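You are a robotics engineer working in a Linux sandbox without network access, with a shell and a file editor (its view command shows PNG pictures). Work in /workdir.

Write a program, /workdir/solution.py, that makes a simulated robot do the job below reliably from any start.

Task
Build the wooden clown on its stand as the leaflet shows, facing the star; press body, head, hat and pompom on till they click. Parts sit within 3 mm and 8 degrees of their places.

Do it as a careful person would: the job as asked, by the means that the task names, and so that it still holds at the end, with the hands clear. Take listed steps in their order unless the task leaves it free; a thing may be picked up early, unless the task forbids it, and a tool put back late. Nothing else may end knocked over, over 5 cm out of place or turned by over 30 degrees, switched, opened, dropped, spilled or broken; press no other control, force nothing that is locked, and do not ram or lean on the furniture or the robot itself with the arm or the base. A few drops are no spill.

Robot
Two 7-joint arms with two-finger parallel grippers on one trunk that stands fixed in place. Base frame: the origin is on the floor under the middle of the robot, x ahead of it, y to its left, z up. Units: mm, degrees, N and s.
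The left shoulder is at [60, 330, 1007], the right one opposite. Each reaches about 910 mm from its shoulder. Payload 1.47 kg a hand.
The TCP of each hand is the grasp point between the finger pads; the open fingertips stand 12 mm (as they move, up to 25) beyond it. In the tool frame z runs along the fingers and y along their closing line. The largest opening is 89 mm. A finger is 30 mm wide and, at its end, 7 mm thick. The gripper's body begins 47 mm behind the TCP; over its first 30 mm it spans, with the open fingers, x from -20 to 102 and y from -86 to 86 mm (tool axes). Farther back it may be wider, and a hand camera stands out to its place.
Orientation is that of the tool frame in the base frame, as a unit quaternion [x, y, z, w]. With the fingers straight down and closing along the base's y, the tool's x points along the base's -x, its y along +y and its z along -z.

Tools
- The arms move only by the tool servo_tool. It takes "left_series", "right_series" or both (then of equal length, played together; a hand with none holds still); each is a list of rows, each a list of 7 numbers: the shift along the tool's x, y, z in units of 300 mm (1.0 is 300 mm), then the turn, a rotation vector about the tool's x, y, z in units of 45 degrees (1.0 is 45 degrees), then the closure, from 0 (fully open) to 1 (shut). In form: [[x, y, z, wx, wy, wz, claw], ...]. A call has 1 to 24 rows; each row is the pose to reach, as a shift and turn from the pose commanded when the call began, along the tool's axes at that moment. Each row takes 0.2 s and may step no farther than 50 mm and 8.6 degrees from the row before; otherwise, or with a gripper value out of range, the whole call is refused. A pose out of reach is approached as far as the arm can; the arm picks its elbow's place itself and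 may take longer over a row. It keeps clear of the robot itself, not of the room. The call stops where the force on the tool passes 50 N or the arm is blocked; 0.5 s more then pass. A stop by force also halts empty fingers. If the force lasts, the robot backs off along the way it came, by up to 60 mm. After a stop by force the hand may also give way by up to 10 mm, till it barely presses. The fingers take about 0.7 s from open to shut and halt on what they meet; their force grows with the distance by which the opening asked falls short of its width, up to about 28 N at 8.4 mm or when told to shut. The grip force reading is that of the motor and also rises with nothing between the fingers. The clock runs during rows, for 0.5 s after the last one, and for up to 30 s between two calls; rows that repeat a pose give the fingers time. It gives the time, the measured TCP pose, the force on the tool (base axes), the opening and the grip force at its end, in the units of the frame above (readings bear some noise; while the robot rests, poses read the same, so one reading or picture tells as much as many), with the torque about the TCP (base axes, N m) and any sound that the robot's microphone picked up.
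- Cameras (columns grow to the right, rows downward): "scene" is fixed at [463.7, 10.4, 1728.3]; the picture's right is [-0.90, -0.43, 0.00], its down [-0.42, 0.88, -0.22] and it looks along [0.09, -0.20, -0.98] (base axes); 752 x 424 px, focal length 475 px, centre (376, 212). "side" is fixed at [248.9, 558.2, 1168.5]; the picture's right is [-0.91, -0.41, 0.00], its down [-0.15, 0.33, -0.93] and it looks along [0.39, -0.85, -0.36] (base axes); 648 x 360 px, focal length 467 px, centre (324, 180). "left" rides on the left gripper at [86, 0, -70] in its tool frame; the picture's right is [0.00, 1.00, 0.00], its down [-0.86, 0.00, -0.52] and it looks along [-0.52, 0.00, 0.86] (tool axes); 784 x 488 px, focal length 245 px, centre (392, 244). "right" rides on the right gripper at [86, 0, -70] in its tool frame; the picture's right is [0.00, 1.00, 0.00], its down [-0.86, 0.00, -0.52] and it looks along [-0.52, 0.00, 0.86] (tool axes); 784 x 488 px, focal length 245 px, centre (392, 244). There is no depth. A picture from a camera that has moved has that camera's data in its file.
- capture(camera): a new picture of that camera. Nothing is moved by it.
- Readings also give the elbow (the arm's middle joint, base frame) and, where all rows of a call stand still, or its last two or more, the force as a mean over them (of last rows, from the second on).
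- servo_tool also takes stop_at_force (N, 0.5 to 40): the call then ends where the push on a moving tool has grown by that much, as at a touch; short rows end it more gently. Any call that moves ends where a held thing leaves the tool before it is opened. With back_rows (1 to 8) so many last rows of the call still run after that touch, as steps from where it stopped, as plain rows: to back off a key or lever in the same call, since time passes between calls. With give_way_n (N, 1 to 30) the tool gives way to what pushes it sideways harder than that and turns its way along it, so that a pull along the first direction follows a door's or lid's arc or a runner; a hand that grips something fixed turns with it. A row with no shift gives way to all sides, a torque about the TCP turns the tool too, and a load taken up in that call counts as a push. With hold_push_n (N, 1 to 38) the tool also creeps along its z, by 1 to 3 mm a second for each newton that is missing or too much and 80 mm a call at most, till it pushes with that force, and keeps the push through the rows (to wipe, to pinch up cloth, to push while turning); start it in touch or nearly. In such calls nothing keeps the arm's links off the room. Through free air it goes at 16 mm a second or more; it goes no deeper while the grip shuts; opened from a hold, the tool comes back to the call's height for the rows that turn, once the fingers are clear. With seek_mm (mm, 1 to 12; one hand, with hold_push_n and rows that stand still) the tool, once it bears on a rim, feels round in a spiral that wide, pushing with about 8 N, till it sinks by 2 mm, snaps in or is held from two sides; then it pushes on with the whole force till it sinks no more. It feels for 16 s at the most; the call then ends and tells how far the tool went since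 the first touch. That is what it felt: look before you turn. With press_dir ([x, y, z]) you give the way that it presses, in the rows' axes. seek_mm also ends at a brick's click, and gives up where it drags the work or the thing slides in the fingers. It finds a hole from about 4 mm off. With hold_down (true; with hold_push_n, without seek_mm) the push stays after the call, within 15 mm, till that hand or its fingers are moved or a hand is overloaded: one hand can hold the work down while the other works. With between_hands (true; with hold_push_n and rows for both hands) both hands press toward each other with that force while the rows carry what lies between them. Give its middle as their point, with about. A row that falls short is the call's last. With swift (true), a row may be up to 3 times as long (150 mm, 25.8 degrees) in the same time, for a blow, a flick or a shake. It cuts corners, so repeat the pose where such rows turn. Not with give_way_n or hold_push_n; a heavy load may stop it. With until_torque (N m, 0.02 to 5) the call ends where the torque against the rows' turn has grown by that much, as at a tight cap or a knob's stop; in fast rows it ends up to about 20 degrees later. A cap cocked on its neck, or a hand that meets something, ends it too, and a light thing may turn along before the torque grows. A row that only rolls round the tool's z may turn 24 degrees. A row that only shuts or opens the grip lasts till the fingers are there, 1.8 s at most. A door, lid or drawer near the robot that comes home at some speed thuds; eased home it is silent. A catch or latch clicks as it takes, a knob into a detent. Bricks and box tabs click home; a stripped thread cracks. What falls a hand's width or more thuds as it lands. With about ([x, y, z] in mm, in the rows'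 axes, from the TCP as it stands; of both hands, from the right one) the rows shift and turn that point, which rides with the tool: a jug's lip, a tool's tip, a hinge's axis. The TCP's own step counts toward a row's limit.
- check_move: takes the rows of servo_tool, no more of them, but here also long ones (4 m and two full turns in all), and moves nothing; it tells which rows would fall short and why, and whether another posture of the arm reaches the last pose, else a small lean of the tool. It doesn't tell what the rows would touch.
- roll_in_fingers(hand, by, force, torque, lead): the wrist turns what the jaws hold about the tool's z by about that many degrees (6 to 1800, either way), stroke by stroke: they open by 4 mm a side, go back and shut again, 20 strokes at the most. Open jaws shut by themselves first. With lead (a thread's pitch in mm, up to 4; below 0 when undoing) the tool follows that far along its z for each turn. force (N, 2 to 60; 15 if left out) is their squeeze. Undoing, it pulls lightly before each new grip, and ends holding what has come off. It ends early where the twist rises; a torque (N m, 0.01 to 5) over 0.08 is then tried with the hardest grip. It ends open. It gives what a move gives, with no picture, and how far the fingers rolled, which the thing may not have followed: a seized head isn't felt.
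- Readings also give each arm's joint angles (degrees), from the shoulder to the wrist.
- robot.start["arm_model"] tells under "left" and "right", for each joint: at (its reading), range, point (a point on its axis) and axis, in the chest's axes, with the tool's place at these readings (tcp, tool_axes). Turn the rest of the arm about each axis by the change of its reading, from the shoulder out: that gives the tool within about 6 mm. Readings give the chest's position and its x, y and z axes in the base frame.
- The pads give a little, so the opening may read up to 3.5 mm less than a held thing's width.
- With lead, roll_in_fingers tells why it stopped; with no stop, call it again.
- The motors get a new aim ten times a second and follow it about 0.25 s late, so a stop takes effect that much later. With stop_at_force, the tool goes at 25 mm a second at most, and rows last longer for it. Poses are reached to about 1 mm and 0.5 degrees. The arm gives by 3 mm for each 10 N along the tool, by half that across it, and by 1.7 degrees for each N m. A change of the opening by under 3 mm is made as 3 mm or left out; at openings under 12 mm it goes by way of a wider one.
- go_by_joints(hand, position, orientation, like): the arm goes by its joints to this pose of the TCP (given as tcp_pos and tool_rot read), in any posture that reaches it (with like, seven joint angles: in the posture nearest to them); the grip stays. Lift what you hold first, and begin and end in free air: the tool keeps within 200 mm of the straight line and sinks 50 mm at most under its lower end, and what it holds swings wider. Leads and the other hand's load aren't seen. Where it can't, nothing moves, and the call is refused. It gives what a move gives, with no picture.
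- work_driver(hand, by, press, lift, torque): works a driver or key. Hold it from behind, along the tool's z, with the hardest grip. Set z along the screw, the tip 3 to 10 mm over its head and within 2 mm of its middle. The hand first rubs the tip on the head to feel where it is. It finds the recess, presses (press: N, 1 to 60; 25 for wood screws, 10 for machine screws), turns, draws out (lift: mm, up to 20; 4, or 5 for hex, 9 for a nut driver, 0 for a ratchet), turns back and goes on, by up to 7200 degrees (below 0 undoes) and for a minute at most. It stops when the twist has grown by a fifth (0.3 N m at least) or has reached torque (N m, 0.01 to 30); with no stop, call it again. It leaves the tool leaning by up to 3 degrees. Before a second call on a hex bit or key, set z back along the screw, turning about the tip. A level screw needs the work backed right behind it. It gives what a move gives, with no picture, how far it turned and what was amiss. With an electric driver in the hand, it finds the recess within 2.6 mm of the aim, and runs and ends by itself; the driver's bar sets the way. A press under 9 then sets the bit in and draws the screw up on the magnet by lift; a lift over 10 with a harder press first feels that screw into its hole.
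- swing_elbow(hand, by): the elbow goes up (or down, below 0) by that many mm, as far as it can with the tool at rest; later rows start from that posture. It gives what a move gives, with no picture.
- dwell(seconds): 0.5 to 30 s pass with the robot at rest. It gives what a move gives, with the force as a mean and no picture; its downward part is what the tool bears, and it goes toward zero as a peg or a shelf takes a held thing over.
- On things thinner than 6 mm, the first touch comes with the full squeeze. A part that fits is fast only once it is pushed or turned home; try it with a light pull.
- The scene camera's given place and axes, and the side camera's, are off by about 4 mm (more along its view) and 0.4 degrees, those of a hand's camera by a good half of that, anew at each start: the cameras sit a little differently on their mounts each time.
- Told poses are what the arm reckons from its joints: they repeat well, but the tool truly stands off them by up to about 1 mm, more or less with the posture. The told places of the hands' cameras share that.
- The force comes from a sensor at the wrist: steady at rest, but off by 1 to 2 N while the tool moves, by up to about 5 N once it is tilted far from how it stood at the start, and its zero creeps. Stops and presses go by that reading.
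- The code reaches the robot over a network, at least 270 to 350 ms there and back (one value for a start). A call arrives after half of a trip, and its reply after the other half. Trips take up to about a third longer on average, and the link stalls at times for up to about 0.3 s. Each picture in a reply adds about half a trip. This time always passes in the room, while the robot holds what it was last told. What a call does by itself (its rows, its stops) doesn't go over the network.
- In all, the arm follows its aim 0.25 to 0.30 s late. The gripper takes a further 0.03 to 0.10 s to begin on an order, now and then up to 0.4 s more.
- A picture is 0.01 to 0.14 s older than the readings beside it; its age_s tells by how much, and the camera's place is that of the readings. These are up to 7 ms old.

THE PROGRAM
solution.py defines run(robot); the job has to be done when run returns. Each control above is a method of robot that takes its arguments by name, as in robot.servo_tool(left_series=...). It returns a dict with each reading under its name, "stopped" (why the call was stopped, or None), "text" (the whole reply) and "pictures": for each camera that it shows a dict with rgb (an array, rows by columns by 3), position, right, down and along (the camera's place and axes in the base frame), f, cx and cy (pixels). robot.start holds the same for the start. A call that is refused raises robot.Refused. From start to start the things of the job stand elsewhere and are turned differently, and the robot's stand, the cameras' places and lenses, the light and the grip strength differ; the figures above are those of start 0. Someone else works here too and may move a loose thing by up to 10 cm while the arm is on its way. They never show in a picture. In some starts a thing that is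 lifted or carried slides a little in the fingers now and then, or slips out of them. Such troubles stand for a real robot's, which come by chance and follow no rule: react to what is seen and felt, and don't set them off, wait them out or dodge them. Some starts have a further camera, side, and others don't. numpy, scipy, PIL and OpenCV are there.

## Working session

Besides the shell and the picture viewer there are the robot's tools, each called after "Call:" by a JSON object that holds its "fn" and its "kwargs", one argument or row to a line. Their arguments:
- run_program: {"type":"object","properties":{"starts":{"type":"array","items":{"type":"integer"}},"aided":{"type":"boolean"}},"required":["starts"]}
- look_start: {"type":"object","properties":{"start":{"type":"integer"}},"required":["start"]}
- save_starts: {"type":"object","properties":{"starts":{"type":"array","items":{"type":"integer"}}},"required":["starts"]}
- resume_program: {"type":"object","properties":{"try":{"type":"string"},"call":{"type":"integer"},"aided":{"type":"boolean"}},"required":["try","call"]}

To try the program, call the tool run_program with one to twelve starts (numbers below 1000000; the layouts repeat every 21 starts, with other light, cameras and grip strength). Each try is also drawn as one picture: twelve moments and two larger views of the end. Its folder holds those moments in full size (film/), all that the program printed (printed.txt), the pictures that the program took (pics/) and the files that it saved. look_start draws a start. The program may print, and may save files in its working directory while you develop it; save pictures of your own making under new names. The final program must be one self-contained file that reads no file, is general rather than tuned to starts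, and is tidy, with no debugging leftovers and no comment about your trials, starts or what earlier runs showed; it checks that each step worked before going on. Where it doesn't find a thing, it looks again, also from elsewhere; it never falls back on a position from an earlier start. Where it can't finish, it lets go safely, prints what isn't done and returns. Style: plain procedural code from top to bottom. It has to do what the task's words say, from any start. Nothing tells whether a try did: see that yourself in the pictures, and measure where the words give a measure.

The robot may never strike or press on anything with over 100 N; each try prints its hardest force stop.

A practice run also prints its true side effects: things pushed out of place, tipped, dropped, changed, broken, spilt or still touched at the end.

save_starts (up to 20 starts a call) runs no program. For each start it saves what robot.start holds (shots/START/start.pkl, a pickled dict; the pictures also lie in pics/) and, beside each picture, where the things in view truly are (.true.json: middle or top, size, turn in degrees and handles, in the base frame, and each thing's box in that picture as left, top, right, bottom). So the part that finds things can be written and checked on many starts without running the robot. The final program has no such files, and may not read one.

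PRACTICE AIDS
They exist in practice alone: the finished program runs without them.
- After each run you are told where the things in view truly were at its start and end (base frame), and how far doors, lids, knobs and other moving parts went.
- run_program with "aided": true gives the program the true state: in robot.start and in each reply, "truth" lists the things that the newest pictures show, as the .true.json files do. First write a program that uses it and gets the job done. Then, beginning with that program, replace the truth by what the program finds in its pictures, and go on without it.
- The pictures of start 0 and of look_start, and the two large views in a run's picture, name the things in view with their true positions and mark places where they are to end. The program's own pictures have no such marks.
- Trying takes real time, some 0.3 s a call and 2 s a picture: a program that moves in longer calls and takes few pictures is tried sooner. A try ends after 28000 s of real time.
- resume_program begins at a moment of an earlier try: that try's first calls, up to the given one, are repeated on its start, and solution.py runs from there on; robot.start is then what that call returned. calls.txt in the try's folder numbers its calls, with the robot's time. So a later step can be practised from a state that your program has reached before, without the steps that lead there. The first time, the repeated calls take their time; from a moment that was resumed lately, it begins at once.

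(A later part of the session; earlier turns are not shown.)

```bash
cd /workdir && cat src/d_arms.py
```

```text
# ---------------------------------------------------------------- arms

JOINT_LOW = np.array([-165, -105, -165, 30, -165, -75, -168.0])
JOINT_HIGH = np.array([165, 108, 165, 170, 165, 140, 168.0])
LINK_RADII = np.array([65, 65, 68, 62, 62, 58, 52, 46, 42, 48, 56, 54, 56, 48, 46.0])
RAISES = ((18, 0, 0), (40, 0, 0), (65, 0, 0), (95, 0, 0), (0, 0, 60), (40, 50, 0), (150, 30, 0), (90, 90, 0),
          (30, 0, 130))       # ways of rising from a pose: up, towards the shoulder, and back along the fingers
STRAIGHT_WRIST = -13   # near this angle of the sixth joint an arm may flip to another posture
EMPTY = 1.5            # fingers that shut further than this hold nothing


class Setback(Exception):
    """A step did not work as planned and has to be planned anew."""


class NoWay(Setback):
    """An arm was not moved, as no free way was found for it."""


def take_readings(reply):
    for hand in HANDS:
        ARMS[hand].update(
            pose=frame(reply[hand + '_tcp_pos'], Rotation.from_quat(reply[hand + '_tool_rot']).as_matrix()),
            joints=np.array(reply[hand + '_joint angles']), opening=reply[hand + '_width'],
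            force=np.array(reply[hand + '_force']))
    LINK['time'] = reply['time']  # DEV
    heard = reply.get('text', '').partition('heard:')[2].partition('\n')[0]
    if heard: log('HEARD', heard)  # DEV
    LINK['clicks'] = LINK.get('clicks', 0) + ('snap' in heard or 'click' in heard)
    return reply


def load_arms(start):
    chest = np.array(start['chest position'])
    for hand in HANDS:
        model = start['arm_model'][hand]
        axes = unit(np.array(model['axis'], float))
        tool = Rotation.from_matrix(np.array(model['tool_axes']).T).as_matrix()
        ARMS[hand] = dict(zero=np.array(model['at']), axes=axes, pivots=np.array(model['point']) + chest,
                          skews=np.array([np.cross(np.eye(3), axis) for axis in axes]),
                          tool=frame(np.array(model['tcp']) + chest, tool),
                          claw=0.0, mount=np.eye(4), load=None, trail=[], barred=[])
    take_readings(start)


def forward(hand, joints):
    """Tool poses for rows of joint angles, with a point on each joint's axis and that axis."""
    arm = ARMS[hand]
    angles = np.radians(np.atleast_2d(joints) - arm['zero'])[..., None, None]
    rotation, shift = np.tile(np.eye(3), (len(angles), 1, 1)), 0
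    pivots, axes = [], []
    for i, skew in enumerate(arm['skews']):
        pivots.append(rotation @ arm['pivots'][i] + shift)
        axes.append(rotation @ arm['axes'][i])
        rotation = rotation @ (np.eye(3) + np.sin(angles[:, i]) * skew + (1 - np.cos(angles[:, i])) * (skew @ skew))
        shift = pivots[-1] - rotation @ arm['pivots'][i]
    return frame(shift, rotation) @ arm['tool'], np.stack(pivots, 1), np.stack(axes, 1)


def inverse(hand, poses, seed=None, rounds=30):
    """Joint angles for tool poses, and which are reached.  The elbow is kept upright and off the wall."""
    poses = poses.reshape(-1, 4, 4)
    joints = np.tile([0.0, 30, 0, 80, 0, 45, 0], (len(poses), 1))
    if seed is None:
        side = 1 if hand == 'right' else -1
        joints[:, 0] = side * heading(poses[:, :3, 3] - 200 * poses[:, :3, 2] - ARMS[hand]['pivots'][0])
        rest = np.swapaxes(forward(hand, joints)[0][:, :3, :3], 1, 2) @ poses[:, :3, :3]
        roll = np.arctan2(rest[:, 1, 0] - rest[:, 0, 1], rest[:, 0, 0] + rest[:, 1, 1])
        joints[:, 6] = np.clip(side * np.degrees(roll), -165, 165)
    else:
        joints[:] = seed
    for step in range(rounds):
        now, pivots, axes = forward(hand, joints)
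        error = np.c_[(poses[:, :3, 3] - now[:, :3, 3]) / 250,
                      np.radians(to_vector(poses[:, :3, :3] @ np.swapaxes(now[:, :3, :3], 1, 2)))]
        columns = np.concatenate([np.cross(axes, now[:, None, :3, 3] - pivots) / 250, axes], 2)
        jacobian = np.swapaxes(columns, 1, 2)
        early = step < rounds - 6
        pull = -np.radians(joints) * [0, 0, 0.3, 0, 0.09, 0, 0] * (early and seed is None)
        if early and hand == 'right':
            forearm = pivots[:, 3] + 40 * axes[:, 4] - 72 * axes[:, 3]
            inward = np.cross(axes[:, :3], forearm[:, None] - pivots[:, :3])[..., 1]
            pull[:, :3] += inward * np.maximum(0, ROOM['wall'] + 135 - forearm[:, 1:2]) / 50000
        damped = jacobian @ columns + np.eye(6) * (0.01 if early else 1e-4)
        change = columns @ np.linalg.solve(damped, error[..., None] - jacobian @ pull[..., None])
        change = np.degrees(change[..., 0] + pull)
        change *= np.minimum(1, 20 / (np.abs(change).max(1, keepdims=True) + 1e-9))
        joints = np.clip(joints + change, JOINT_LOW, JOINT_HIGH)
    now = forward(hand, joints)[0]
    return joints, (length(poses[:, :3, 3] - now[:, :3, 3]) < 1) & (np.abs(poses - now)[:, :3, :3].max((1, 2)) < 0.006)


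def glided(hand, poses, joints):
    """Like inverse, for poses to which the tool glides from some postures: the elbow then goes where it will."""
    return inverse(hand, poses, joints, 6)


def strain(joints):
    """Grows from nothing as postures near a joint's limit, a straight arm or a wrist bent far back."""
    slack = np.minimum(joints - JOINT_LOW, JOINT_HIGH - joints)
    return (np.maximum(0, 1 - slack / 20) ** 2).sum(-1) + (np.maximum(0, -35 - joints[..., 5]) / 20) ** 2


def link_balls(hand, joints):
    """Tool poses, and the centres of balls (with LINK_RADII) that cover the arm."""
    poses, pivots, axes = forward(hand, joints)
    side = 1 if hand == 'left' else -1
    shoulder, elbow, wrist = pivots[:, 1], pivots[:, 3], pivots[:, 4]
    upper, fore, elbow_out, wrist_out = (side * axes[:, i] * sign for i, sign in ((2, -1), (4, -1), (3, 1), (5, 1)))
    flange, knuckle = (poses[:, :3, 3] - back * poses[:, :3, 2] for back in (150, 250))
    return poses, np.stack([
        shoulder + 130 * upper, shoulder + 215 * upper, elbow - 20 * elbow_out, elbow + 72 * elbow_out,
        wrist - 310 * fore + 55 * elbow_out, wrist - 245 * fore + 20 * elbow_out, wrist - 180 * fore,
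        wrist - 120 * fore + 55 * wrist_out, wrist - 60 * fore + 80 * wrist_out, wrist + 70 * wrist_out,
        wrist - 15 * wrist_out, (wrist + knuckle) / 2, knuckle, (knuckle + flange) / 2, flange], 1)


def edge_gap(points, lean=0.0):
    """How far points are from the side wall and from the foot of the leaflets, or from their leaning face."""
    ahead = np.interp(points[..., 1], *ROOM['leaflet']) - points[..., 0]
    return np.minimum(points[..., 1] - ROOM['wall'], 0.96 * ahead + lean * (points[..., 2] - ROOM['top']))


def room_gap(points):
    """How far points are from the table top, the side wall and the leaflets."""
    return np.minimum(points[..., 2] - ROOM['top'], edge_gap(points, 0.28))


def trunk_gap(points):
    """How far points are from the robot's trunk, which lies between, behind and below the shoulders."""
    mirrored = np.stack([points[..., 0], np.abs(points[..., 1]), points[..., 2]], -1)
    return length(np.maximum(mirrored - ARMS['left']['pivots'][1], 0)) - 75


def hand_points(opening):
    opening = round(opening)
    if ('skin', opening) not in MODELS:
        pieces = hand_pieces(opening)
        MODELS['skin', opening] = np.concatenate([surface(pieces[:6], 4)[0], surface(pieces[6:], 9)[0]]
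                                                 + [piece['corners'] for piece in pieces])
    return MODELS['skin', opening]


def hand_gap(poses, opening, points, most=60.0, webbed=False):
    """How far a hand at each of these poses stays from some points, up to most.

    A webbed hand also fills the space through which its fingers shut.
    """
    gaps, pieces = np.full(len(poses), float(most)), hand_pieces(opening)
    pieces = pieces[:10:2] + pieces[10:]
    if webbed:
        pieces.append(block((DARK,), (-15, 15, 0, 1 + opening / 2, -47), (-15, 15, 0, 1 + opening / 2, fingertip(18))))
    if not len(poses):
        return gaps
    spots = poses[:, :3, 3]
    points = points[((points > spots.min(0) - 180 - most) & (points < spots.max(0) + 180 + most)).all(1)]
    for start in range(0, len(poses) if len(points) else 0, 64):
        back = invert(poses[start:start + 64]).astype(np.float32)
        x, y, z = np.swapaxes(back[:, :3, :3] @ points.T.astype(np.float32) + back[:, :3, 3:], 0, 1)
        y = np.abs(y)
        near = (z < 26 + most) & (z > -160 - most) & (y < opening / 2 + 48 + most) & (np.abs(x - 30) < 88 + most)
        near &= (z < -45 + most) | ((np.abs(x) < 19 + most) & (y < opening / 2 + 42 + most))
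        owner = start + np.nonzero(near)[0]
        np.minimum.at(gaps, owner, distance_to(pieces, np.c_[x[near], y[near], z[near]]))
    return gaps


def points_of(things, spacing=None):
    points = np.concatenate([apply(thing['pose'], MODELS[thing['kind']]['points']) for thing in things]
                            + [np.zeros((0, 3))])
    return points if spacing is None else points[thin_out(points, spacing)]


def known_things(*but):
    return [thing for thing in THINGS if not thing.get('lost') and all(thing is not other for other in but)]


def standing_things():
    return [thing for thing in known_things() if all(thing is not ARMS[hand]['load'] for hand in HANDS)]


def arm_gaps(hand, joints, obstacles, other_joints=None):
    """How far an arm's links, short of the hand, stay from the room, the trunk, some points and the other arm."""
    poses, balls = link_balls(hand, joints)
    gaps = np.minimum((room_gap(balls) - LINK_RADII).min(1), (trunk_gap(balls) - LINK_RADII)[:, 2:].min(1))
    high = obstacles[obstacles[:, 2] > balls[..., 2].min() - 120]
    if len(high):
        nearest = KDTree(high[thin_out(high, 12)]).query(balls[:, 6:], distance_upper_bound=130)[0]
        gaps = np.minimum(gaps, (nearest - LINK_RADII[6:]).min(1))
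    if other_joints is not None:
        other_poses, others = link_balls(OTHER[hand], other_joints)
        apart = length(balls[:, :, None] - others[:, None]) - LINK_RADII[:, None] - LINK_RADII
        gaps = np.minimum(gaps, apart.min((1, 2)))
        for tools, links in ((poses, others), (other_poses, balls)):
            for back, radius in ((0, 35), (70, 60)):
                apart = length(backed(tools, back)[:, None, :3, 3] - links) - LINK_RADII - radius
                gaps = np.minimum(gaps, apart[:, :-2].min(1))
    return gaps


def free_gaps(hand, joints, obstacles, other_joints=None):
    """How far an arm, its hand and its load stay from everything, the other arm included."""
    arm, other = ARMS[hand], ARMS[OTHER[hand]]
    other_joints = other['joints'] if other_joints is None else other_joints
    other_pose, other_balls = link_balls(OTHER[hand], other_joints)
    beside = [obstacles, apply(other_pose[0], hand_points(other['opening']))]
    if other['load'] is not None:
        beside.append(apply(other_pose[0] @ other['grip'], MODELS[other['load']['kind']]['points'][::4]))
    beside = np.concatenate(beside)
    poses = forward(hand, joints)[0]
    corners = np.concatenate([piece['corners'] for piece in hand_pieces(arm['opening'])])
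    gaps = np.minimum(arm_gaps(hand, joints, beside, other_joints), hand_gap(poses, arm['opening'], beside, 40, True))
    if arm['load'] is not None:
        model = MODELS[arm['load']['kind']]
        corners = np.concatenate([corners, apply(arm['grip'], model['hull'][thin_out(model['hull'], 8)])])
        for i, local in enumerate(apply(invert(poses @ arm['grip']), beside)):
            near = local[length(local - model['middle']) < model['radius'] + 30]
            gaps[i] = (distance_to(model['core'], near) - 3).min(initial=gaps[i])
    corners = apply(poses, corners)
    gaps = np.minimum(gaps, (length(corners[:, :, None] - other_balls[0]) - LINK_RADII).min((1, 2)))
    return np.minimum(gaps, room_gap(corners).min(1))


def all_obstacles():
    return np.concatenate([points_of(standing_things(), 6), ROOM['clutter']])


def leg_is_free(hand, start, end, obstacles, room):
    """Whether the straight way between two postures keeps clear, with the hand ahead and a load over the table."""
    arm = ARMS[hand]
    way = np.linspace(start, end, int(np.abs(end - start).max() / 3) + 3)
    ahead = forward(hand, way)[0][:, 0, 3]
    if ahead.min() < min(320 if arm['load'] is None else ROOM['front'] + 30, ahead[0], ahead[-1]) - 15:
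        return False
    if any(np.abs(way - barred).max(1).min() < min(8, np.abs(start - barred).max()) for barred in arm['barred'][-4:]):
        return False
    ends = free_gaps(hand, way[[0, -1]], obstacles)
    needed = np.min([np.minimum(room, ends[i] - 2 + 0.4 * np.abs(way - way[i]).max(1)) for i in (0, -1)], 0)
    coarse = np.arange(len(way)) % 4 == 2
    return all((free_gaps(hand, way[some], obstacles) >= needed[some]).all()
               for some in (coarse, ~coarse) if some.any())


def way_out(hand, joints):
    """The end of a short, straight way that takes a hand from a tight spot to where it may safely swing about."""
    obstacles, steps = all_obstacles(), np.arange(8, 73, 8)
    gap = free_gaps(hand, joints[None], obstacles)[0]
    if gap > 17:
        return joints
    pose = forward(hand, joints)[0][0]
    back, inward = -pose[:3, 2], unit((ARMS[hand]['pivots'][0] - pose[:3, 3]) * [1, 1, 0])
    ways = unit(np.r_[[back, UP, back + UP, inward, inward + UP], back + RNG.normal(0, 0.5, (7, 3))])
    postures, reached = glided(hand, shifted(pose, ways[:, None] * steps[:, None]), joints)
    gaps = np.where(reached, free_gaps(hand, postures, obstacles), -np.inf).reshape(len(ways), -1)
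    worth = np.minimum(gaps, 22) - steps / 16 - np.arange(len(ways))[:, None] / 6
    worth[np.minimum.accumulate(gaps, 1) < min(gap - 1, 8)] = -np.inf
    return postures[worth.argmax()] if worth.max() > gap else joints


def get_clear(hand):
    arm = ARMS[hand]
    posture = way_out(hand, arm['joints'])
    if posture is not arm['joints']:
        glide(hand, forward(hand, posture)[0], 12)


def waypoints(hand, ends, obstacles, room, count, low):
    """Free postures for a way between two ends: raised from them, passed lately, and at random towards parking.

    For a low way there are also some with the tool near its straight line.
    """
    arm = ARMS[hand]
    poses = forward(hand, ends)[0]
    back = unit(arm['pivots'][0] - poses[:, :3, 3]) * [1, 1, 0]
    raised = [shifted(backed(poses, retreat), rise * UP + draw * back) for rise, draw, retreat in RAISES]
    raised, reached = inverse(hand, np.array(raised), np.tile(ends, (len(RAISES), 1)), 14)
    enough = np.tile(np.minimum(room, free_gaps(hand, ends, obstacles)), len(RAISES))
    raised = raised[reached & (free_gaps(hand, raised, obstacles) >= enough)]
    shares = RNG.random((count, 1))
    between = ends[0] + shares * (ends[1] - ends[0])
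    strays = between + RNG.random((count, 1)) * (arm['parked'] - between) * [1, 1, 1, 1, 0.5, 0.5, 0]
    strays += RNG.normal(0, 1, (count, 7)) * [10, 10, 8, 10, 20, 20, 20]
    if low:
        spots = (poses[0] + shares[..., None] * (poses[1] - poses[0]))[:, :3, 3]
        spots += RNG.normal((0, 0, 10), (45, 45, 30), (count, 3))
        near, reached = inverse(hand, frame(spots, forward(hand, between)[0][:, :3, :3]), between, 14)
        strays = np.r_[strays[::3], near[reached]]
    others = np.clip([*arm['trail'][-8:], arm['parked'], *strays], JOINT_LOW + 3, JOINT_HIGH - 3)
    others = others[(forward(hand, others)[0][:, 0, 3] > 330) & (free_gaps(hand, others, obstacles) > 25)]
    return np.concatenate([raised, others])


def exposure(spots):
    """From 0 to 1: how likely a thing that fell from some spots would bounce off the table or into other things."""
    others = ROOM['clutter'][thin_out(ROOM['clutter'] * [1, 1, 0], 12), :2]
    margins = np.minimum(spots[..., 0] - ROOM['front'], KDTree(others).query(spots[..., :2])[0] + 30)
    return np.exp(-np.clip(margins, 10, 160) / np.maximum(spots[..., 2] - ROOM['top'], 5))


def carrying_costs(hand, nodes):
    """For the legs between some postures: how far a load goes on each, weighted by its exposure."""
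    arm, count = ARMS[hand], len(nodes)
    halfway = forward(hand, (nodes[:, None] + nodes).reshape(-1, 7) / 2)[0] @ arm['grip']
    spots = centre_of(dict(arm['load'], pose=halfway)).reshape(count, count, 3)
    weights = exposure(spots)
    halves = length(spots - spots.diagonal().T) * (weights + weights.diagonal())
    return halves + halves.T


def cheapest_way(hand, nodes, obstacles, room, patience):
    """The cheapest free way from the first of some postures to the second, if any; legs are checked as needed."""
    costs = length((nodes[:, None] - nodes) * [1, 1, 0.7, 1, 0.4, 0.5, 0.3])
    costs += costs ** 2 / 150 + 15
    risks = 30 * strain(nodes) + 20 * (np.abs(nodes[:, 5] - STRAIGHT_WRIST) < 9)
    costs += risks + risks[:, None] + (0 if ARMS[hand]['load'] is None else carrying_costs(hand, nodes))
    costs[0, 1] = costs[1, 0] = np.inf
    proven = np.zeros(costs.shape, bool)
    for _ in range(patience):
        onward = dijkstra(costs, indices=1, return_predecessors=True)[1]
        if onward[0] < 0:
            break
        way = [0]
        while way[-1] != 1:
            way.append(onward[way[-1]])
        for a, b in sorted(zip(way, way[1:]), key=lambda leg: min(leg)):
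            proven[a, b] = proven[b, a] = proven[a, b] or leg_is_free(hand, nodes[a], nodes[b], obstacles, room)
            if not proven[a, b]:
                costs[[a, b]] += 6 * ~proven[[a, b]]
                costs[a, b] = np.inf
                costs = np.maximum(costs, costs.T)
                break
        else:
            log('route', hand, 'by', way, 'of', len(nodes), 'tries', _, 'room', room)  # DEV
            return list(nodes[way[1:]])
    return []


def route(hand, goal, patience):
    """Postures that lead an arm freely to a goal: low if it has a load, and closer to things if it must."""
    arm = ARMS[hand]
    ends, obstacles = np.array([arm['joints'], goal]), all_obstacles()
    for room, low in [(20, True)] * (arm['load'] is not None) + [(20, False)] + [(12, False)] * (patience > 200):
        if leg_is_free(hand, *ends, obstacles, room):
            return [goal]
        nodes = np.concatenate([ends, waypoints(hand, ends, obstacles, room, min(patience, 200), low)])
        way = cheapest_way(hand, nodes, obstacles, room, patience)
        if way:
            return way
    if patience > 200:
        arm['barred'] = []
    raise NoWay('no free way for the %s arm' % hand)


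def hop_size(hand, start, end, most):
    """The share of a leg that go_by_joints can take at once, with the tool near its straight line.

    The forearm rolls only a little at a time while the wrist is straight, lest the elbow swing out.
    """
    hops = np.ceil(np.abs(end - start).max() / most + 1e-6)
    while hops < 10:
        postures = np.linspace(start, start + (end - start) / hops, 12)
        spots = forward(hand, postures)[0][:, :3, 3]
        straight = (np.abs(postures[:, 4:6] - (0, STRAIGHT_WRIST)) < (30, 7)).all(1).any()
        if (length(spots - np.linspace(spots[0], spots[-1], 12)).max() < 110
                and spots[:, 2].min() > spots[[0, -1], 2].min() - 25
                and not (straight and np.ptp(postures[:, 4]) > 28)):
            break
        hops += 1
    return 1 / hops


def travel(hand, goal, patience=400):
    """Takes an arm to a posture through free air: by its joints, but straight out of and into tight spots."""
    arm, most, end = ARMS[hand], 100.0, goal
    if np.abs(arm['joints'] - end).max() < 5:
        return glide(hand, forward(hand, end)[0], 12)
    get_clear(hand)
    goal = way_out(hand, end)
    way = route(hand, goal, patience)
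    arm['trail'] += [arm['joints'], *way[:-1]]
    for _ in range(60):
        share = hop_size(hand, arm['joints'], way[0], most)
        hop = share * (way[0] - arm['joints'])
        posture = arm['joints'] + hop
        pose = forward(hand, posture)[0][0]
        try:
            reply = take_readings(LINK['robot'].go_by_joints(
                hand=hand, position=pose[:3, 3].tolist(), like=posture.tolist(),
                orientation=Rotation.from_matrix(pose[:3, :3]).as_quat().tolist()))
            most = min(100.0, 1.3 * most)
        except LINK['robot'].Refused:
            log('refused', hand, arm['joints'], posture, 'other', ARMS[OTHER[hand]]['joints'])  # DEV
            if np.abs(hop).max() > 15:
                most = 0.6 * np.abs(hop).max()
                continue
            reply = glide(hand, [pose], stop_at_force=10)
        log('hop', hand, pose[:3, 3], 'q', posture.round(), 'dq', (arm['joints'] - posture).round(), reply['stopped'])  # DEV
        if carry_loads(reply):
            continue
        if reply['stopped'] or length(arm['pose'][:3, 3] - pose[:3, 3]) > 15:
            log('STOPPED', remarks(reply), arm['pose'][:3, 3], pose[:3, 3])  # DEV
            arm['barred'].append(arm['joints'] + 6 * hop / np.abs(hop).max())
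            raise Setback('the %s arm was stopped on its way' % hand)
        if np.abs(arm['joints'] - posture).max() > 40:
            way = route(hand, goal, patience)
        elif share == 1:
            way = way[1:]
            if not way and goal is not end:
                return glide(hand, forward(hand, end)[0], 12)
            if not way:
                return carry_loads(take_readings(LINK['robot'].dwell(seconds=0.5)))
    raise Setback('the %s arm does not arrive' % hand)


def carry_loads(reply):
    """Moves what the hands hold along with them and notices when it is gone; tells of a stop by false alarm."""
    alarm = 'left the tool' in (reply['stopped'] or '')
    if alarm:
        take_readings(LINK['robot'].dwell(seconds=2))
    for hand in HANDS:
        arm = ARMS[hand]
        part = arm['load']
        if part is not None:
            part['pose'] = arm['pose'] @ arm['grip']
            if arm['opening'] < EMPTY:
                arm['load'] = None
                part.update(lost='seat' not in part, fallen=True, looked=False)
                raise Setback('the %s slipped out of the %s hand' % (part['kind'], hand))
    return alarm


def glide(hand, goals, stride=25.0, rest=0, resume=True, **options):
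    """Moves the tool along straight lines through some poses, by at most stride mm a row."""
    arm = ARMS[hand]
    here, way = arm['pose'], []
    for goal in goals:
        shift, swing = goal[:3, 3] - here[:3, 3], to_vector(goal[:3, :3] @ here[:3, :3].T)
        count = int(max(1, np.ceil(length(shift) / stride), np.ceil(length(swing) / 5)))
        shares = np.arange(1, count + 1)[:, None] / count
        way += list(frame(here[:3, 3] + shares * shift, from_vector(shares * swing) @ here[:3, :3]))
        here = goal
    way += [here] * rest
    here = arm['pose']
    while way:
        steps = invert(here) @ np.array(way[:24])
        rows = np.c_[steps[:, :3, 3] / 300, to_vector(steps[:, :3, :3]) / 45, np.full(len(steps), arm['claw'])]
        reply = take_readings(LINK['robot'].servo_tool(**{hand + '_series': rows.tolist()}, **options))
        here, way = way[:24][-1], way[24:]
        log('glide', hand, arm['pose'][:3, 3], 'err', arm['pose'][:3, 3] - here[:3, 3], 'F', arm['force'], 'w', arm['opening'], (reply['stopped'] or '')[:90])  # DEV
        if carry_loads(reply) and resume:
            return glide(hand, goals, stride, rest, False, **options)
        if reply['stopped']:
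            break
    return reply


def set_opening(hand, opening):
    """Moves the fingers and waits for them; an opening of nothing grips with full force."""
    ARMS[hand]['claw'] = float(np.clip(1 - opening / FULL_OPENING, 0, 1))
    return glide(hand, [ARMS[hand]['pose']], rest=2)


def snapshot(hand):
    """A picture from a hand's camera, with the places of both hands in it."""
    arm = ARMS[hand]
    shot = LINK['robot'].capture(camera=hand)
    picture = picture_from(shot['pictures'][hand])
    arm['pose'] = picture['told'] @ invert(CAMERA_MOUNT)
    carry_loads(shot)
    hands = [(hand_pieces(ARMS[each]['opening'])[:10 if each == hand else None], ARMS[each]['pose']) for each in HANDS]
    picture.update(hand=hand, pose=picture['told'] @ arm['mount'], hands=hands)
    if 'table' in arm:
        develop(picture, arm['table'])
    keep(picture, shot)  # DEV
    return picture


def picture_from(shot):
    axes = Rotation.from_matrix(np.array([shot['right'], shot['down'], shot['along']]).T).as_matrix()
    pose = frame(shot['position'], axes)
    return dict(raw=shot['rgb'], told=pose, pose=pose, f=shot['f'], centre=np.array([shot['cx'], shot['cy']], float),
                hand=None, hands=[])
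```

```bash
cd /workdir && sed -n 1,420p src/g_hands.py
```

```text
# ---------------------------------------------------------------- keeping track of things

STAND_LEEWAY = (np.eye(3), (2, 2, 0.3), (0.05, 0.05, 2))
CARRIER_LEEWAY = (np.eye(3), (1.5, 1.5, 1), (0.7, 0.7, 2))
PLACED_LEEWAY = (np.eye(3), (1, 1, 1.5), (2, 2, 8))
TOP_LEEWAY = (np.eye(3), (2, 2, 1), (4, 4, 3))
TOP = ('head', 'hair', 'hat', 'pompom')                         # these lean together on the neck
MARKED = (*SPINS, 'pompom')                                     # only small marks show how these lie
PLAIN = ('stand', 'shoe', 'body', 'head', 'arm', 'balloon')     # these show a sharp outline from all sides


def the(kind):
    return next(thing for thing in THINGS if thing['kind'] == kind)


def placed_things():
    return [thing for thing in THINGS if 'seat' in thing]


def is_missing(thing):
    """Whether the last fit showed that a thing is not where it was thought to be."""
    least = 0.55 if thing['kind'] == 'stand' else 0.42 if thing['kind'] in PLAIN else 0.3
    return thing['shown'] >= 25 and thing['support'] < least


def misfit(kind, pose, place):
    """How far a part is off a place: sideways, upward, tilted, and turned about the upright."""
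    off = invert(place) @ pose
    if kind in TWO_SIDED and off[2, 2] < 0:
        off = off @ flip(kind)
    return length(off[:2, 3]), off[2, 3], angle_between(off[:3, 2], UP), 0.0 if kind in ROUND else heading(off[:3, 0])


def aligned(kind, place, pose):
    """A place, turned as a round part already is."""
    if kind not in ROUND:
        return place
    place = place @ flip(kind) if kind in TWO_SIDED and pose[2, 2] < 0 else place
    return place @ frame(rotation=turn('Z', to_vector(place[:3, :3].T @ pose[:3, :3])[2]))


def place_of(kind, seat):
    """Where a seat is now: on what carries it, and turned as the stand has it."""
    carrier = the(STEPS[kind]['carrier'])
    if carrier['kind'] in SLABS:
        return carrier['pose'] @ seat
    return frame((carrier['pose'] @ invert(carrier['seat']) @ seat)[:3, 3], (the('stand')['pose'] @ seat)[:3, :3])


def views_of(spot, slopes, things=()):
    """Close pictures of a spot from several sides, each at its own angle from straight down."""
    pictures = []
    for hand in sorted(HANDS, key=lambda hand: length(spot - ARMS[hand]['pivots'][0])):
        if ARMS[hand]['load'] is None and len(pictures) < len(slopes):
            park(OTHER[hand])
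            for i, slope in list(enumerate(slopes))[len(pictures):]:
                azimuth = heading(spot - ARMS[hand]['pivots'][0]) + (-45, 45, 0)[i % 3]
                try:
                    pictures.append(watch(hand, spot, aim(azimuth, slope)[:, 2], things, pictures))
                except NoWay:
                    break
    return pictures


def clown_so_far():
    """The stand with all that is on it as one thing, and the things besides."""
    stand = the('stand')
    on_it = [thing for thing in known_things() if 'seat' in thing]
    return joined('clown', [stand] + on_it, MODELS['stand']['middle']), known_things(stand, *on_it)


def is_there(thing, pictures):
    """Fits a thing to new pictures, if it is about where it was; tells whether it is.

    As the stand is often hidden, it is judged with all that is on it.
    """
    axes, shifts, turns = leeway_at_rest(thing)
    leeway = (axes, np.minimum(shifts, (4, 4, 0.4)), np.minimum(turns, (1.5, 1.5, 6)))
    finds = [(dict(thing), known_things(thing))] + ([clown_so_far()] if thing['kind'] == 'stand' else [])
    for find, around in finds:
        fit(pictures, [find], [leeway], around, anchor=pictures[0]['hand'])
    log('still there?', thing['kind'], 'support %.2f of %d moved' % (find['support'], find['shown']), centre_of(finds[0][0]) - centre_of(thing), to_vector(finds[0][0]['pose'][:3, :3] @ thing['pose'][:3, :3].T), truth_error(finds[0][0]))  # DEV
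    if is_missing(find) or length(centre_of(find) - centre_of(thing)) > 8:
        return False
    former, thing['pose'] = thing['pose'], finds[0][0]['pose']
    if thing['kind'] == 'stand':
        move_stand(former)
    return True


def check_presence(thing, picture):
    if not is_there(thing, [picture]):
        thing.update(lost='seat' not in thing, looked=False)
        raise Setback('the %s is not where it was' % thing['kind'])


def move_stand(former, but=()):
    """Carries the placed parts along with the stand."""
    for thing in placed_things():
        if all(thing is not other for other in but):
            thing['pose'] = the('stand')['pose'] @ invert(former) @ thing['pose']


def follow_leaflet(part):
    """Notes that a leaflet has been pushed back, if a loose part is seen to reach beyond its face."""
    points, (ys, ends) = points_of([part]), ROOM['leaflet']
    beyond = points[:, 0] - np.interp(points[:, 1], ys, ends) - 0.3 * (points[:, 2] - ROOM['top'])
    ROOM['leaflet'] = ys, ends + max(0, beyond.max()) * (np.abs(ys - centre_of(part)[1]) < 100)
    if beyond.max() > 0: log('leaflet back by %.1f' % beyond.max())  # DEV


def inspect(part):
    """Looks closely at how a loose part lies."""
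    kind = part['kind']
    slopes = (62, 62, 62) if kind == 'shoe' else (55, 55, 10)[:2 + (kind in MARKED)]
    pictures = views_of(centre_of(part), slopes, [part])
    part['looked'] = True
    if pictures:
        around = known_things(part)
        rival = look_for(pictures, kind, around, centre_of(part), 25, anywhere=True)
        best = refine(pictures, dict(part), around)
        if rival and rival['score'] > best['score'] + 0.05 * (kind not in LYING):
            best = rival
        if kind in LYING:
            best = best_spin(pictures, best, around, MODELS[kind]['rests'])
        if kind == 'pompom':
            best['pose'] = set_on_table(kind, np.eye(3), centre_of(best), anywhere=True)
            turn_to_tufts(pictures, refine(pictures, best, around), around, 0.5 if part.get('fallen') else 1.0)
            refine(pictures, best, around)
        best = settle(pictures, best, around)
        part.update(pose=best['pose'], score=best['score'], lost=best['score'] < SURE[kind] - 0.3)
        if best['score'] > SURE[kind]:
            follow_leaflet(part)
        log('inspected', kind, 'score %.2f' % best['score'], truth_error(part))  # DEV


def search(thing, pictures, near, reach):
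    """Looks for a lost thing in some pictures, and closer at doubtful finds; tells whether it is found."""
    kind, around = thing['kind'], known_things(thing)
    for _ in range(3):
        finds = []
        for anywhere in (False, True):
            finds += filter(None, [look_for(pictures, kind, around, near, reach, anywhere, 10)])
            if finds and finds[0]['score'] > SURE[kind] and not thing.get('fallen'):
                break
        find = max(finds, key=lambda find: find['score'] + 0.05 * (find['pose'][2, 2] > 0.999), default=None)
        if find is None or find['score'] < SURE[kind] - 0.55:
            break
        around.append(dict(find))
        if find['score'] < SURE[kind]:
            THINGS.append(find)
            try:
                inspect(find)
            finally:
                THINGS.pop()
        if find['score'] > SURE[kind] - 0.2:
            log('found again', kind, centre_of(find), 'score %.2f' % find['score'], truth_error(find))  # DEV
            thing.update(pose=find['pose'], score=find['score'], lost=False, looked=find.get('looked', False))
            if 'seat' in thing and misfit(kind, thing['pose'], place_of(kind, thing['seat']))[0] > 4:
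                del thing['seat']
            return True
    return False


def search_stand(stand, pictures, near, reach):
    """Looks for the stand with all that is on it, or else for its plate alone; tells whether it is found."""
    former, around = stand['pose'], clown_so_far()[1]
    for kind in ('clown', 'stand'):
        find = look_for(pictures, kind, around, near, reach, seeds=8)
        if find and find['score'] > SURE[kind] - 0.3:
            stand.update(pose=find['pose'], lost=False)
            log('found again stand as', kind, centre_of(find), 'score %.2f' % find['score'], truth_error(stand))  # DEV
            move_stand(former)
            return True
    return False


def lid_over(thing):
    """Points that cover wherever a lost thing may be by now, but leave the hands a way out; and their middle."""
    if thing['pose'] is None:
        return np.zeros((0, 3)), np.zeros(3)
    tall = points_of([thing] + placed_things() * (thing['kind'] == 'stand'))[:, 2].max()
    middle = np.r_[centre_of(thing)[:2], ROOM['top'] + 45 if thing.get('fallen') else tall]
    lid = middle + np.mgrid[-130:131:13, -130:131:13, 0:1].reshape(3, -1).T
    for arm in ARMS.values():
        lid = lid[distance_to(hand_pieces(arm['opening']), apply(invert(arm['pose']), lid)) > 30]
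    return lid[length(lid - middle) < 135], middle


def find_again(thing):
    """Looks for a lost thing from above: first near where it was, then all over the table."""
    clutter, stand, (lid, middle) = ROOM['clutter'], the('stand'), lid_over(thing)
    for reach in (190, np.inf)[thing['pose'] is None:]:
        ROOM['clutter'] = np.r_[clutter, lid]
        try:
            if np.isinf(reach):
                empty_hands()
            pictures = sweep(25) if np.isinf(reach) else views_of(middle + 30 * UP, (25, 25, 10))
        finally:
            ROOM['clutter'] = clutter
        if pictures and not stand.get('lost') and not is_there(stand, pictures):
            stand['lost'] = not search_stand(stand, pictures, centre_of(stand), 190)
        if (search_stand if thing is stand else search)(thing, pictures, middle, reach):
            gaps = distance_to(MODELS[thing['kind']]['core'], apply(invert(thing['pose']), clutter))
            ROOM['clutter'] = clutter[gaps > 12]
            return
    thing.update(lost='seat' not in thing, searches=thing.get('searches', 0) + 1)
    raise Setback('the %s is nowhere to be seen' % thing['kind'])


def hold_leeway(hand, slide=1.0, twist=1.0):
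    """How far a held part may be off, in units of a snug hold.  It slides down the pads, along the first axis."""
    across = ARMS[hand]['pose'][:3, 1]
    down = unit(across * across[2] - UP + 0.01 * ARMS[hand]['pose'][:3, 2])
    return (np.stack([down, across, np.cross(down, across)], 1), (1.1 * slide, 0.5, 0.7 + 0.4 * twist),
            (0.5 + 0.7 * twist, 1.2 * twist, 0.5 + 0.7 * twist))


def slid_pose(hand, pictures):
    """Of the poses to which a held part may have slid, the one that best agrees with the pictures."""
    arm, count = ARMS[hand], 400
    grips, pads = arm['grip'][None], frame((fingertip(arm['opening']) - 6) * UP)
    for scale in (1, 0.6, 0.3, 0.15):
        steps = RNG.normal(0, scale, (count, 6)) * (4, 0.3, 4, 4, 18, 4)
        grips = pads @ frame(steps[:, :3], from_vector(steps[:, 3:])) @ invert(pads) @ np.resize(grips, (count, 4, 4))
        grips = grips[np.argsort(-likeness(pictures, arm['load']['kind'], arm['pose'] @ grips))[:10]]
    return arm['pose'] @ grips[0]


def measure_hold(hand, pictures, steady=False):
    """Finds how a part sits in a hand, and tells whether it has slid much.

    Only a clear slide counts in a single picture, or if the hold is steady: just seen from all sides.
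    """
    arm = ARMS[hand]
    part, around = arm['load'], known_things(arm['load'])
    kind, settled = part['kind'], arm['pose'] @ arm['settled']
    best = snug = dict(part, pose=settled, steady=steady)
    refine(pictures, snug, around, (4, 3, 2, 2), hand, hold_leeway(hand))
    margin = (0.03 if kind in PLAIN else 0.08) * (1 + (len(pictures) == 1)) + 0.08 * steady
    rivals = [(shifted(settled, 4 * hold_leeway(hand)[0][:, 0]), 1), (part['pose'], 6)]
    if kind == 'pompom':
        turned = dict(snug)
        if turn_to_tufts(pictures, turned, around, 0.8):
            best, rivals = refine(pictures, turned, around, (4, 3, 2, 2), hand, hold_leeway(hand, 2, 6)), []
    elif snug['support'] < 0.7:
        rivals.append((slid_pose(hand, pictures), 6))
    for pose, twist in rivals:
        rival = dict(part, pose=pose, steady=steady)
        refine(pictures, rival, around, (8, 6, 4, 3, 2), hand, hold_leeway(hand, 3, twist))
        log('  rival score %.2f support %.2f against %.2f %.2f' % (rival['score'], rival['support'], best['score'], best['support']), truth_error(rival))  # DEV
        if rival['support'] > max(best['support'] + margin, 0.5) and rival['score'] > best['score']:
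            best = rival
    tilt, spin = misfit(kind, best['pose'], part['pose'])[2:]
    slid = length(centre_of(best) - centre_of(part)) > 4 or max(tilt, abs(spin)) > 11
    change = invert(arm['pose']) @ best['pose'] @ invert(arm['grip'])  # DEV
    log('hold', kind, len(pictures), 'support %.2f of %d score %.2f' % (best['support'], best['shown'], best['score']), 'shift', (centre_of(best) - centre_of(part)) @ arm['pose'][:3, :3], 'turn', to_vector(change[:3, :3]), truth_error(best), 'LOOSE' * (best is not snug), 'SLID' * int(slid), 'marked %.2f' % best.get('marked', 0) if kind in SPINS else '')  # DEV
    if is_missing(best):
        carry_loads(take_readings(LINK['robot'].dwell(seconds=1.5)))
        if abs(arm['opening'] - arm['width']) > 4 or len(pictures) > (1 if best['support'] < 0.2 else 2):
            put_away(hand)
            raise Setback('the %s is not seen in the %s hand' % (kind, hand))
    elif best is not snug or len(pictures) > 1:
        arm['grip'], part['pose'] = invert(arm['pose']) @ best['pose'], best['pose']
        if best is not snug or len(pictures) > 2 or slid:
            arm['settled'] = arm['grip']
        return slid
    return False


def check_hold(hand, pictures, steady=False):
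    if measure_hold(hand, pictures, steady):
        raise Setback('the %s has slid in the fingers' % ARMS[hand]['load']['kind'])


def measure_seat(part, seat, pictures, hand, steady=False):
    """Fits a part with the stand and with what carries it; gives its seat in the base frame, as a hand reckons.

    Stand and carrier are given little leeway if they are steady: just seen from all sides.
    """
    stand, carrier = the('stand'), the(STEPS[part['kind']]['carrier'])
    things = [part, stand] + [carrier] * (carrier is not stand)
    leeways = [hold_leeway(hand) if holder_of(part) else PLACED_LEEWAY]
    for axes, *sizes in (STAND_LEEWAY, CARRIER_LEEWAY):
        leeways.append((axes, *np.multiply(sizes, 0.15 if steady else 1)))
    formers = [thing['pose'] for thing in things]
    fit(pictures, things, leeways[:len(things)], known_things(*things), (6, 4, 3, 2, 2), hand)
    log('  fitted', ' '.join('%s %.2f/%d %s' % (t['kind'], t['support'], t['shown'], truth_error(t)) for t in things), 'spread', part.get('spread', np.zeros(6)).round(1))  # DEV
    if is_missing(carrier):
        if stand['support'] < 0.6:
            for thing, pose in zip(things, formers):
                thing['pose'] = pose
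            stand['lost'] = True
            raise Setback('the stand is not where it was')
        things.pop()['pose'] = formers[2]
    move_stand(formers[1], things)
    if holder_of(part):
        ARMS[hand]['grip'] = invert(ARMS[hand]['pose']) @ part['pose']
    return place_of(part['kind'], seat)


def joined(name, things, middle):
    """Some things as one, the way the leaflet has them, with the stand's frame as its own."""
    pieces, probes = [], []
    for thing in things:
        model, seat = MODELS[thing['kind']], thing.get('seat', frame())
        pieces += [solid(piece['colours'], apply(seat, piece['corners']), piece['weight'], piece['rough'])
                   for piece in model['pieces']]
        probes.append((apply(seat, model['probes']), model['normals'] @ seat[:3, :3].T, model['colours'],
                       model['weights'] * np.sqrt(len(model['points']))))
    points, normals, colours, weights = map(np.concatenate, zip(*probes))
    bare = distance_to(pieces, points + 1.5 * normals) > 0
    MODELS[name] = dict(MODELS['stand'], pieces=pieces, middle=middle, probes=points[bare], normals=normals[bare],
                        colours=colours[bare], weights=weights[bare] / weights[bare].sum())
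    return dict(kind=name, pose=the('stand')['pose'])


def measure_lean(pictures):
    """Fits the head with all that it carries, as it leans on the neck; tells how far the pompom stands off for that."""
    base, top = joined('base', map(the, ('stand', 'body')), 0 * UP), joined('top', map(the, TOP), 128 * UP)
    around = [thing for thing in known_things() if thing['kind'] not in ('stand', 'body', *TOP)]
    fit(pictures, [base, top], [STAND_LEEWAY, TOP_LEEWAY], around, (10, 6, 4, 3, 2, 2), pictures[0]['hand'])
    log('  lean', apply(invert(base['pose']) @ top['pose'], 204 * UP[None])[0], 'supports %.2f/%d %.2f/%d' % (base['support'], base['shown'], top['support'], top['shown']), 'TRUE', true_seat(the('pompom')))  # DEV
    if min(base['support'], top['support']) < 0.4:
        return 0.0
    former, the('stand')['pose'] = the('stand')['pose'], base['pose']
    move_stand(former)
    for kind in TOP:
        the(kind)['pose'] = top['pose'] @ the(kind)['seat']
    return length(apply(invert(base['pose']) @ top['pose'], 204 * UP[None])[0, :2])


def hanging_pose(kind, place, pictures):
    """Of the poses in which a part may hang on its peg, the one that best agrees with the pictures."""
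    count, entry = 500, STEPS[kind]['entry']
    steps = np.c_[RNG.uniform(0, entry, count), RNG.normal(0, 3, (count, 2)), RNG.uniform(-180, 180, count)]
    steps[::2, 0] = 0
    for scale in (1, 0.4, 0):
        poses = place @ frame(np.clip(steps[:, :1], 0, entry + 2) * UP, turn('XYZ', *steps[:, 1:].T))
        order = np.argsort(-likeness(pictures, kind, poses))
        steps = steps[order[np.arange(count) % 10]] + RNG.normal(0, scale, (count, 4)) * (3, 3, 3, 8)
    return poses[order[0]]


def tip_is_bare(place, pictures):
    """Whether the pictures from above show the tip of the hat at the place where the pompom should cover it."""
    points, shares = apply(place, np.mgrid[-1:2:2, -1:2:2, 1:6:2].reshape(3, -1).T), []
    for picture in pictures:
        index, seen = index_at(picture, points)
        seen &= picture['pose'][2, 3] > place[2, 3]
        shares += list(MODELS['colours'][index[seen]][:, MAIN_COLOURS['hat']].sum(1))
    return sum(shares) > 0.35 * len(shares)


def judge_seat(part, pictures):
    """Notes as a placed part's fault what the pictures show to be wrong with it; more lenient after each correction."""
    kind, hand, around = part['kind'], pictures[0]['hand'], known_things(part)
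    lean = measure_lean(pictures) if kind == 'pompom' and all('seat' in the(each) for each in TOP) else 0
    part['pose'] = place_of(kind, part['seat'])
    place = measure_seat(part, part['seat'], pictures, hand)
    if part['support'] < 0.75:
        rival = dict(kind=kind, pose=hanging_pose(kind, place, pictures))
        refine(pictures, rival, around, (4, 3, 2, 2), hand, (np.eye(3), (1, 1, 2), (4, 4, 8)))
        log('  hanging support %.2f against %.2f' % (rival['support'], part['support']), truth_error(rival))  # DEV
        if rival['support'] > max(part['support'] + 0.1, 0.5):
            part.update(pose=rival['pose'], support=rival['support'])
    if kind == 'head' and spin_to_marks(pictures, part, around):
        refine(pictures, part, around, (4, 3, 2, 2), hand, PLACED_LEEWAY)
    side, height, tilt, spin = misfit(kind, part['pose'], place)
    leniency = min(part.get('corrections', 0), 3)
    if (tip_is_bare(place, pictures) if kind == 'pompom' else is_missing(part)) or side > 4 or tilt > 25:
        part['fault'] = 'is off its peg'
    elif abs(spin) > 3.5 + (0.5 if kind == 'arm' else 1.0) * leniency:
        part['fault'] = 'sits askew'
    elif kind == 'head' and part['marked'] < 0.25 and not leniency:
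        part['fault'] = 'is not checked'
    elif kind in CLICKING and not part['clicked']:
        part['fault'] = 'has not clicked'
    elif height > (2.8 if kind in ('arm', 'balloon') else 2.1) + 0.3 * leniency:
        part['fault'] = 'sits askew'
    elif lean > 1.7 + 0.3 * leniency:
        part['fault'] = 'leans'
    else:
        part['fault'] = None
    log('SEAT', kind, 'side %.1f height %.1f tilt %.1f spin %.1f' % (side, height, tilt, spin), part['fault'], 'TRUE', true_seat(part))  # DEV
    return place


# ---------------------------------------------------------------- handling

def go_to(hand, pose, posture):
    joints, reached = inverse(hand, pose, posture, 14)
    if not reached[0]:
        raise Setback('the %s arm does not reach' % hand)
    travel(hand, joints[0])


def feel_to(hand, goal, force=6.0, stride=5.0):
    """Moves the tool straight to a pose, or till it touches, and leaves no push; tells how far it stays short."""
    arm = ARMS[hand]
    free = arm['force']
    for _ in range(4):
        before = arm['pose'][:3, 3]
        stopped = glide(hand, [goal], stride, stop_at_force=force)['stopped']
        short = (goal - arm['pose'])[:3, 3]
        if not stopped or length(arm['pose'][:3, 3] - before) < 1.5:
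            break
    if not stopped and length(short) > 1.2 and (free - arm['force']) @ unit(short) > 1.5:
        glide(hand, [shifted(arm['pose'], -0.8 * short)])
    return length(short)


def press(hand):
    """Pushes straight down, harder and harder, until a click is heard or the hand slides; then eases off."""
    arm, clicks = ARMS[hand], LINK['clicks']
    start, free, asked = arm['pose'][:3, 3], arm['force'], np.zeros(3)
    for _ in range(24):
        step = -2.2 * UP + 0.3 * (arm['force'] - free) * [1, 1, 0]
        if glide(hand, [shifted(arm['pose'], step)], rest=1)['stopped']:
            return
```

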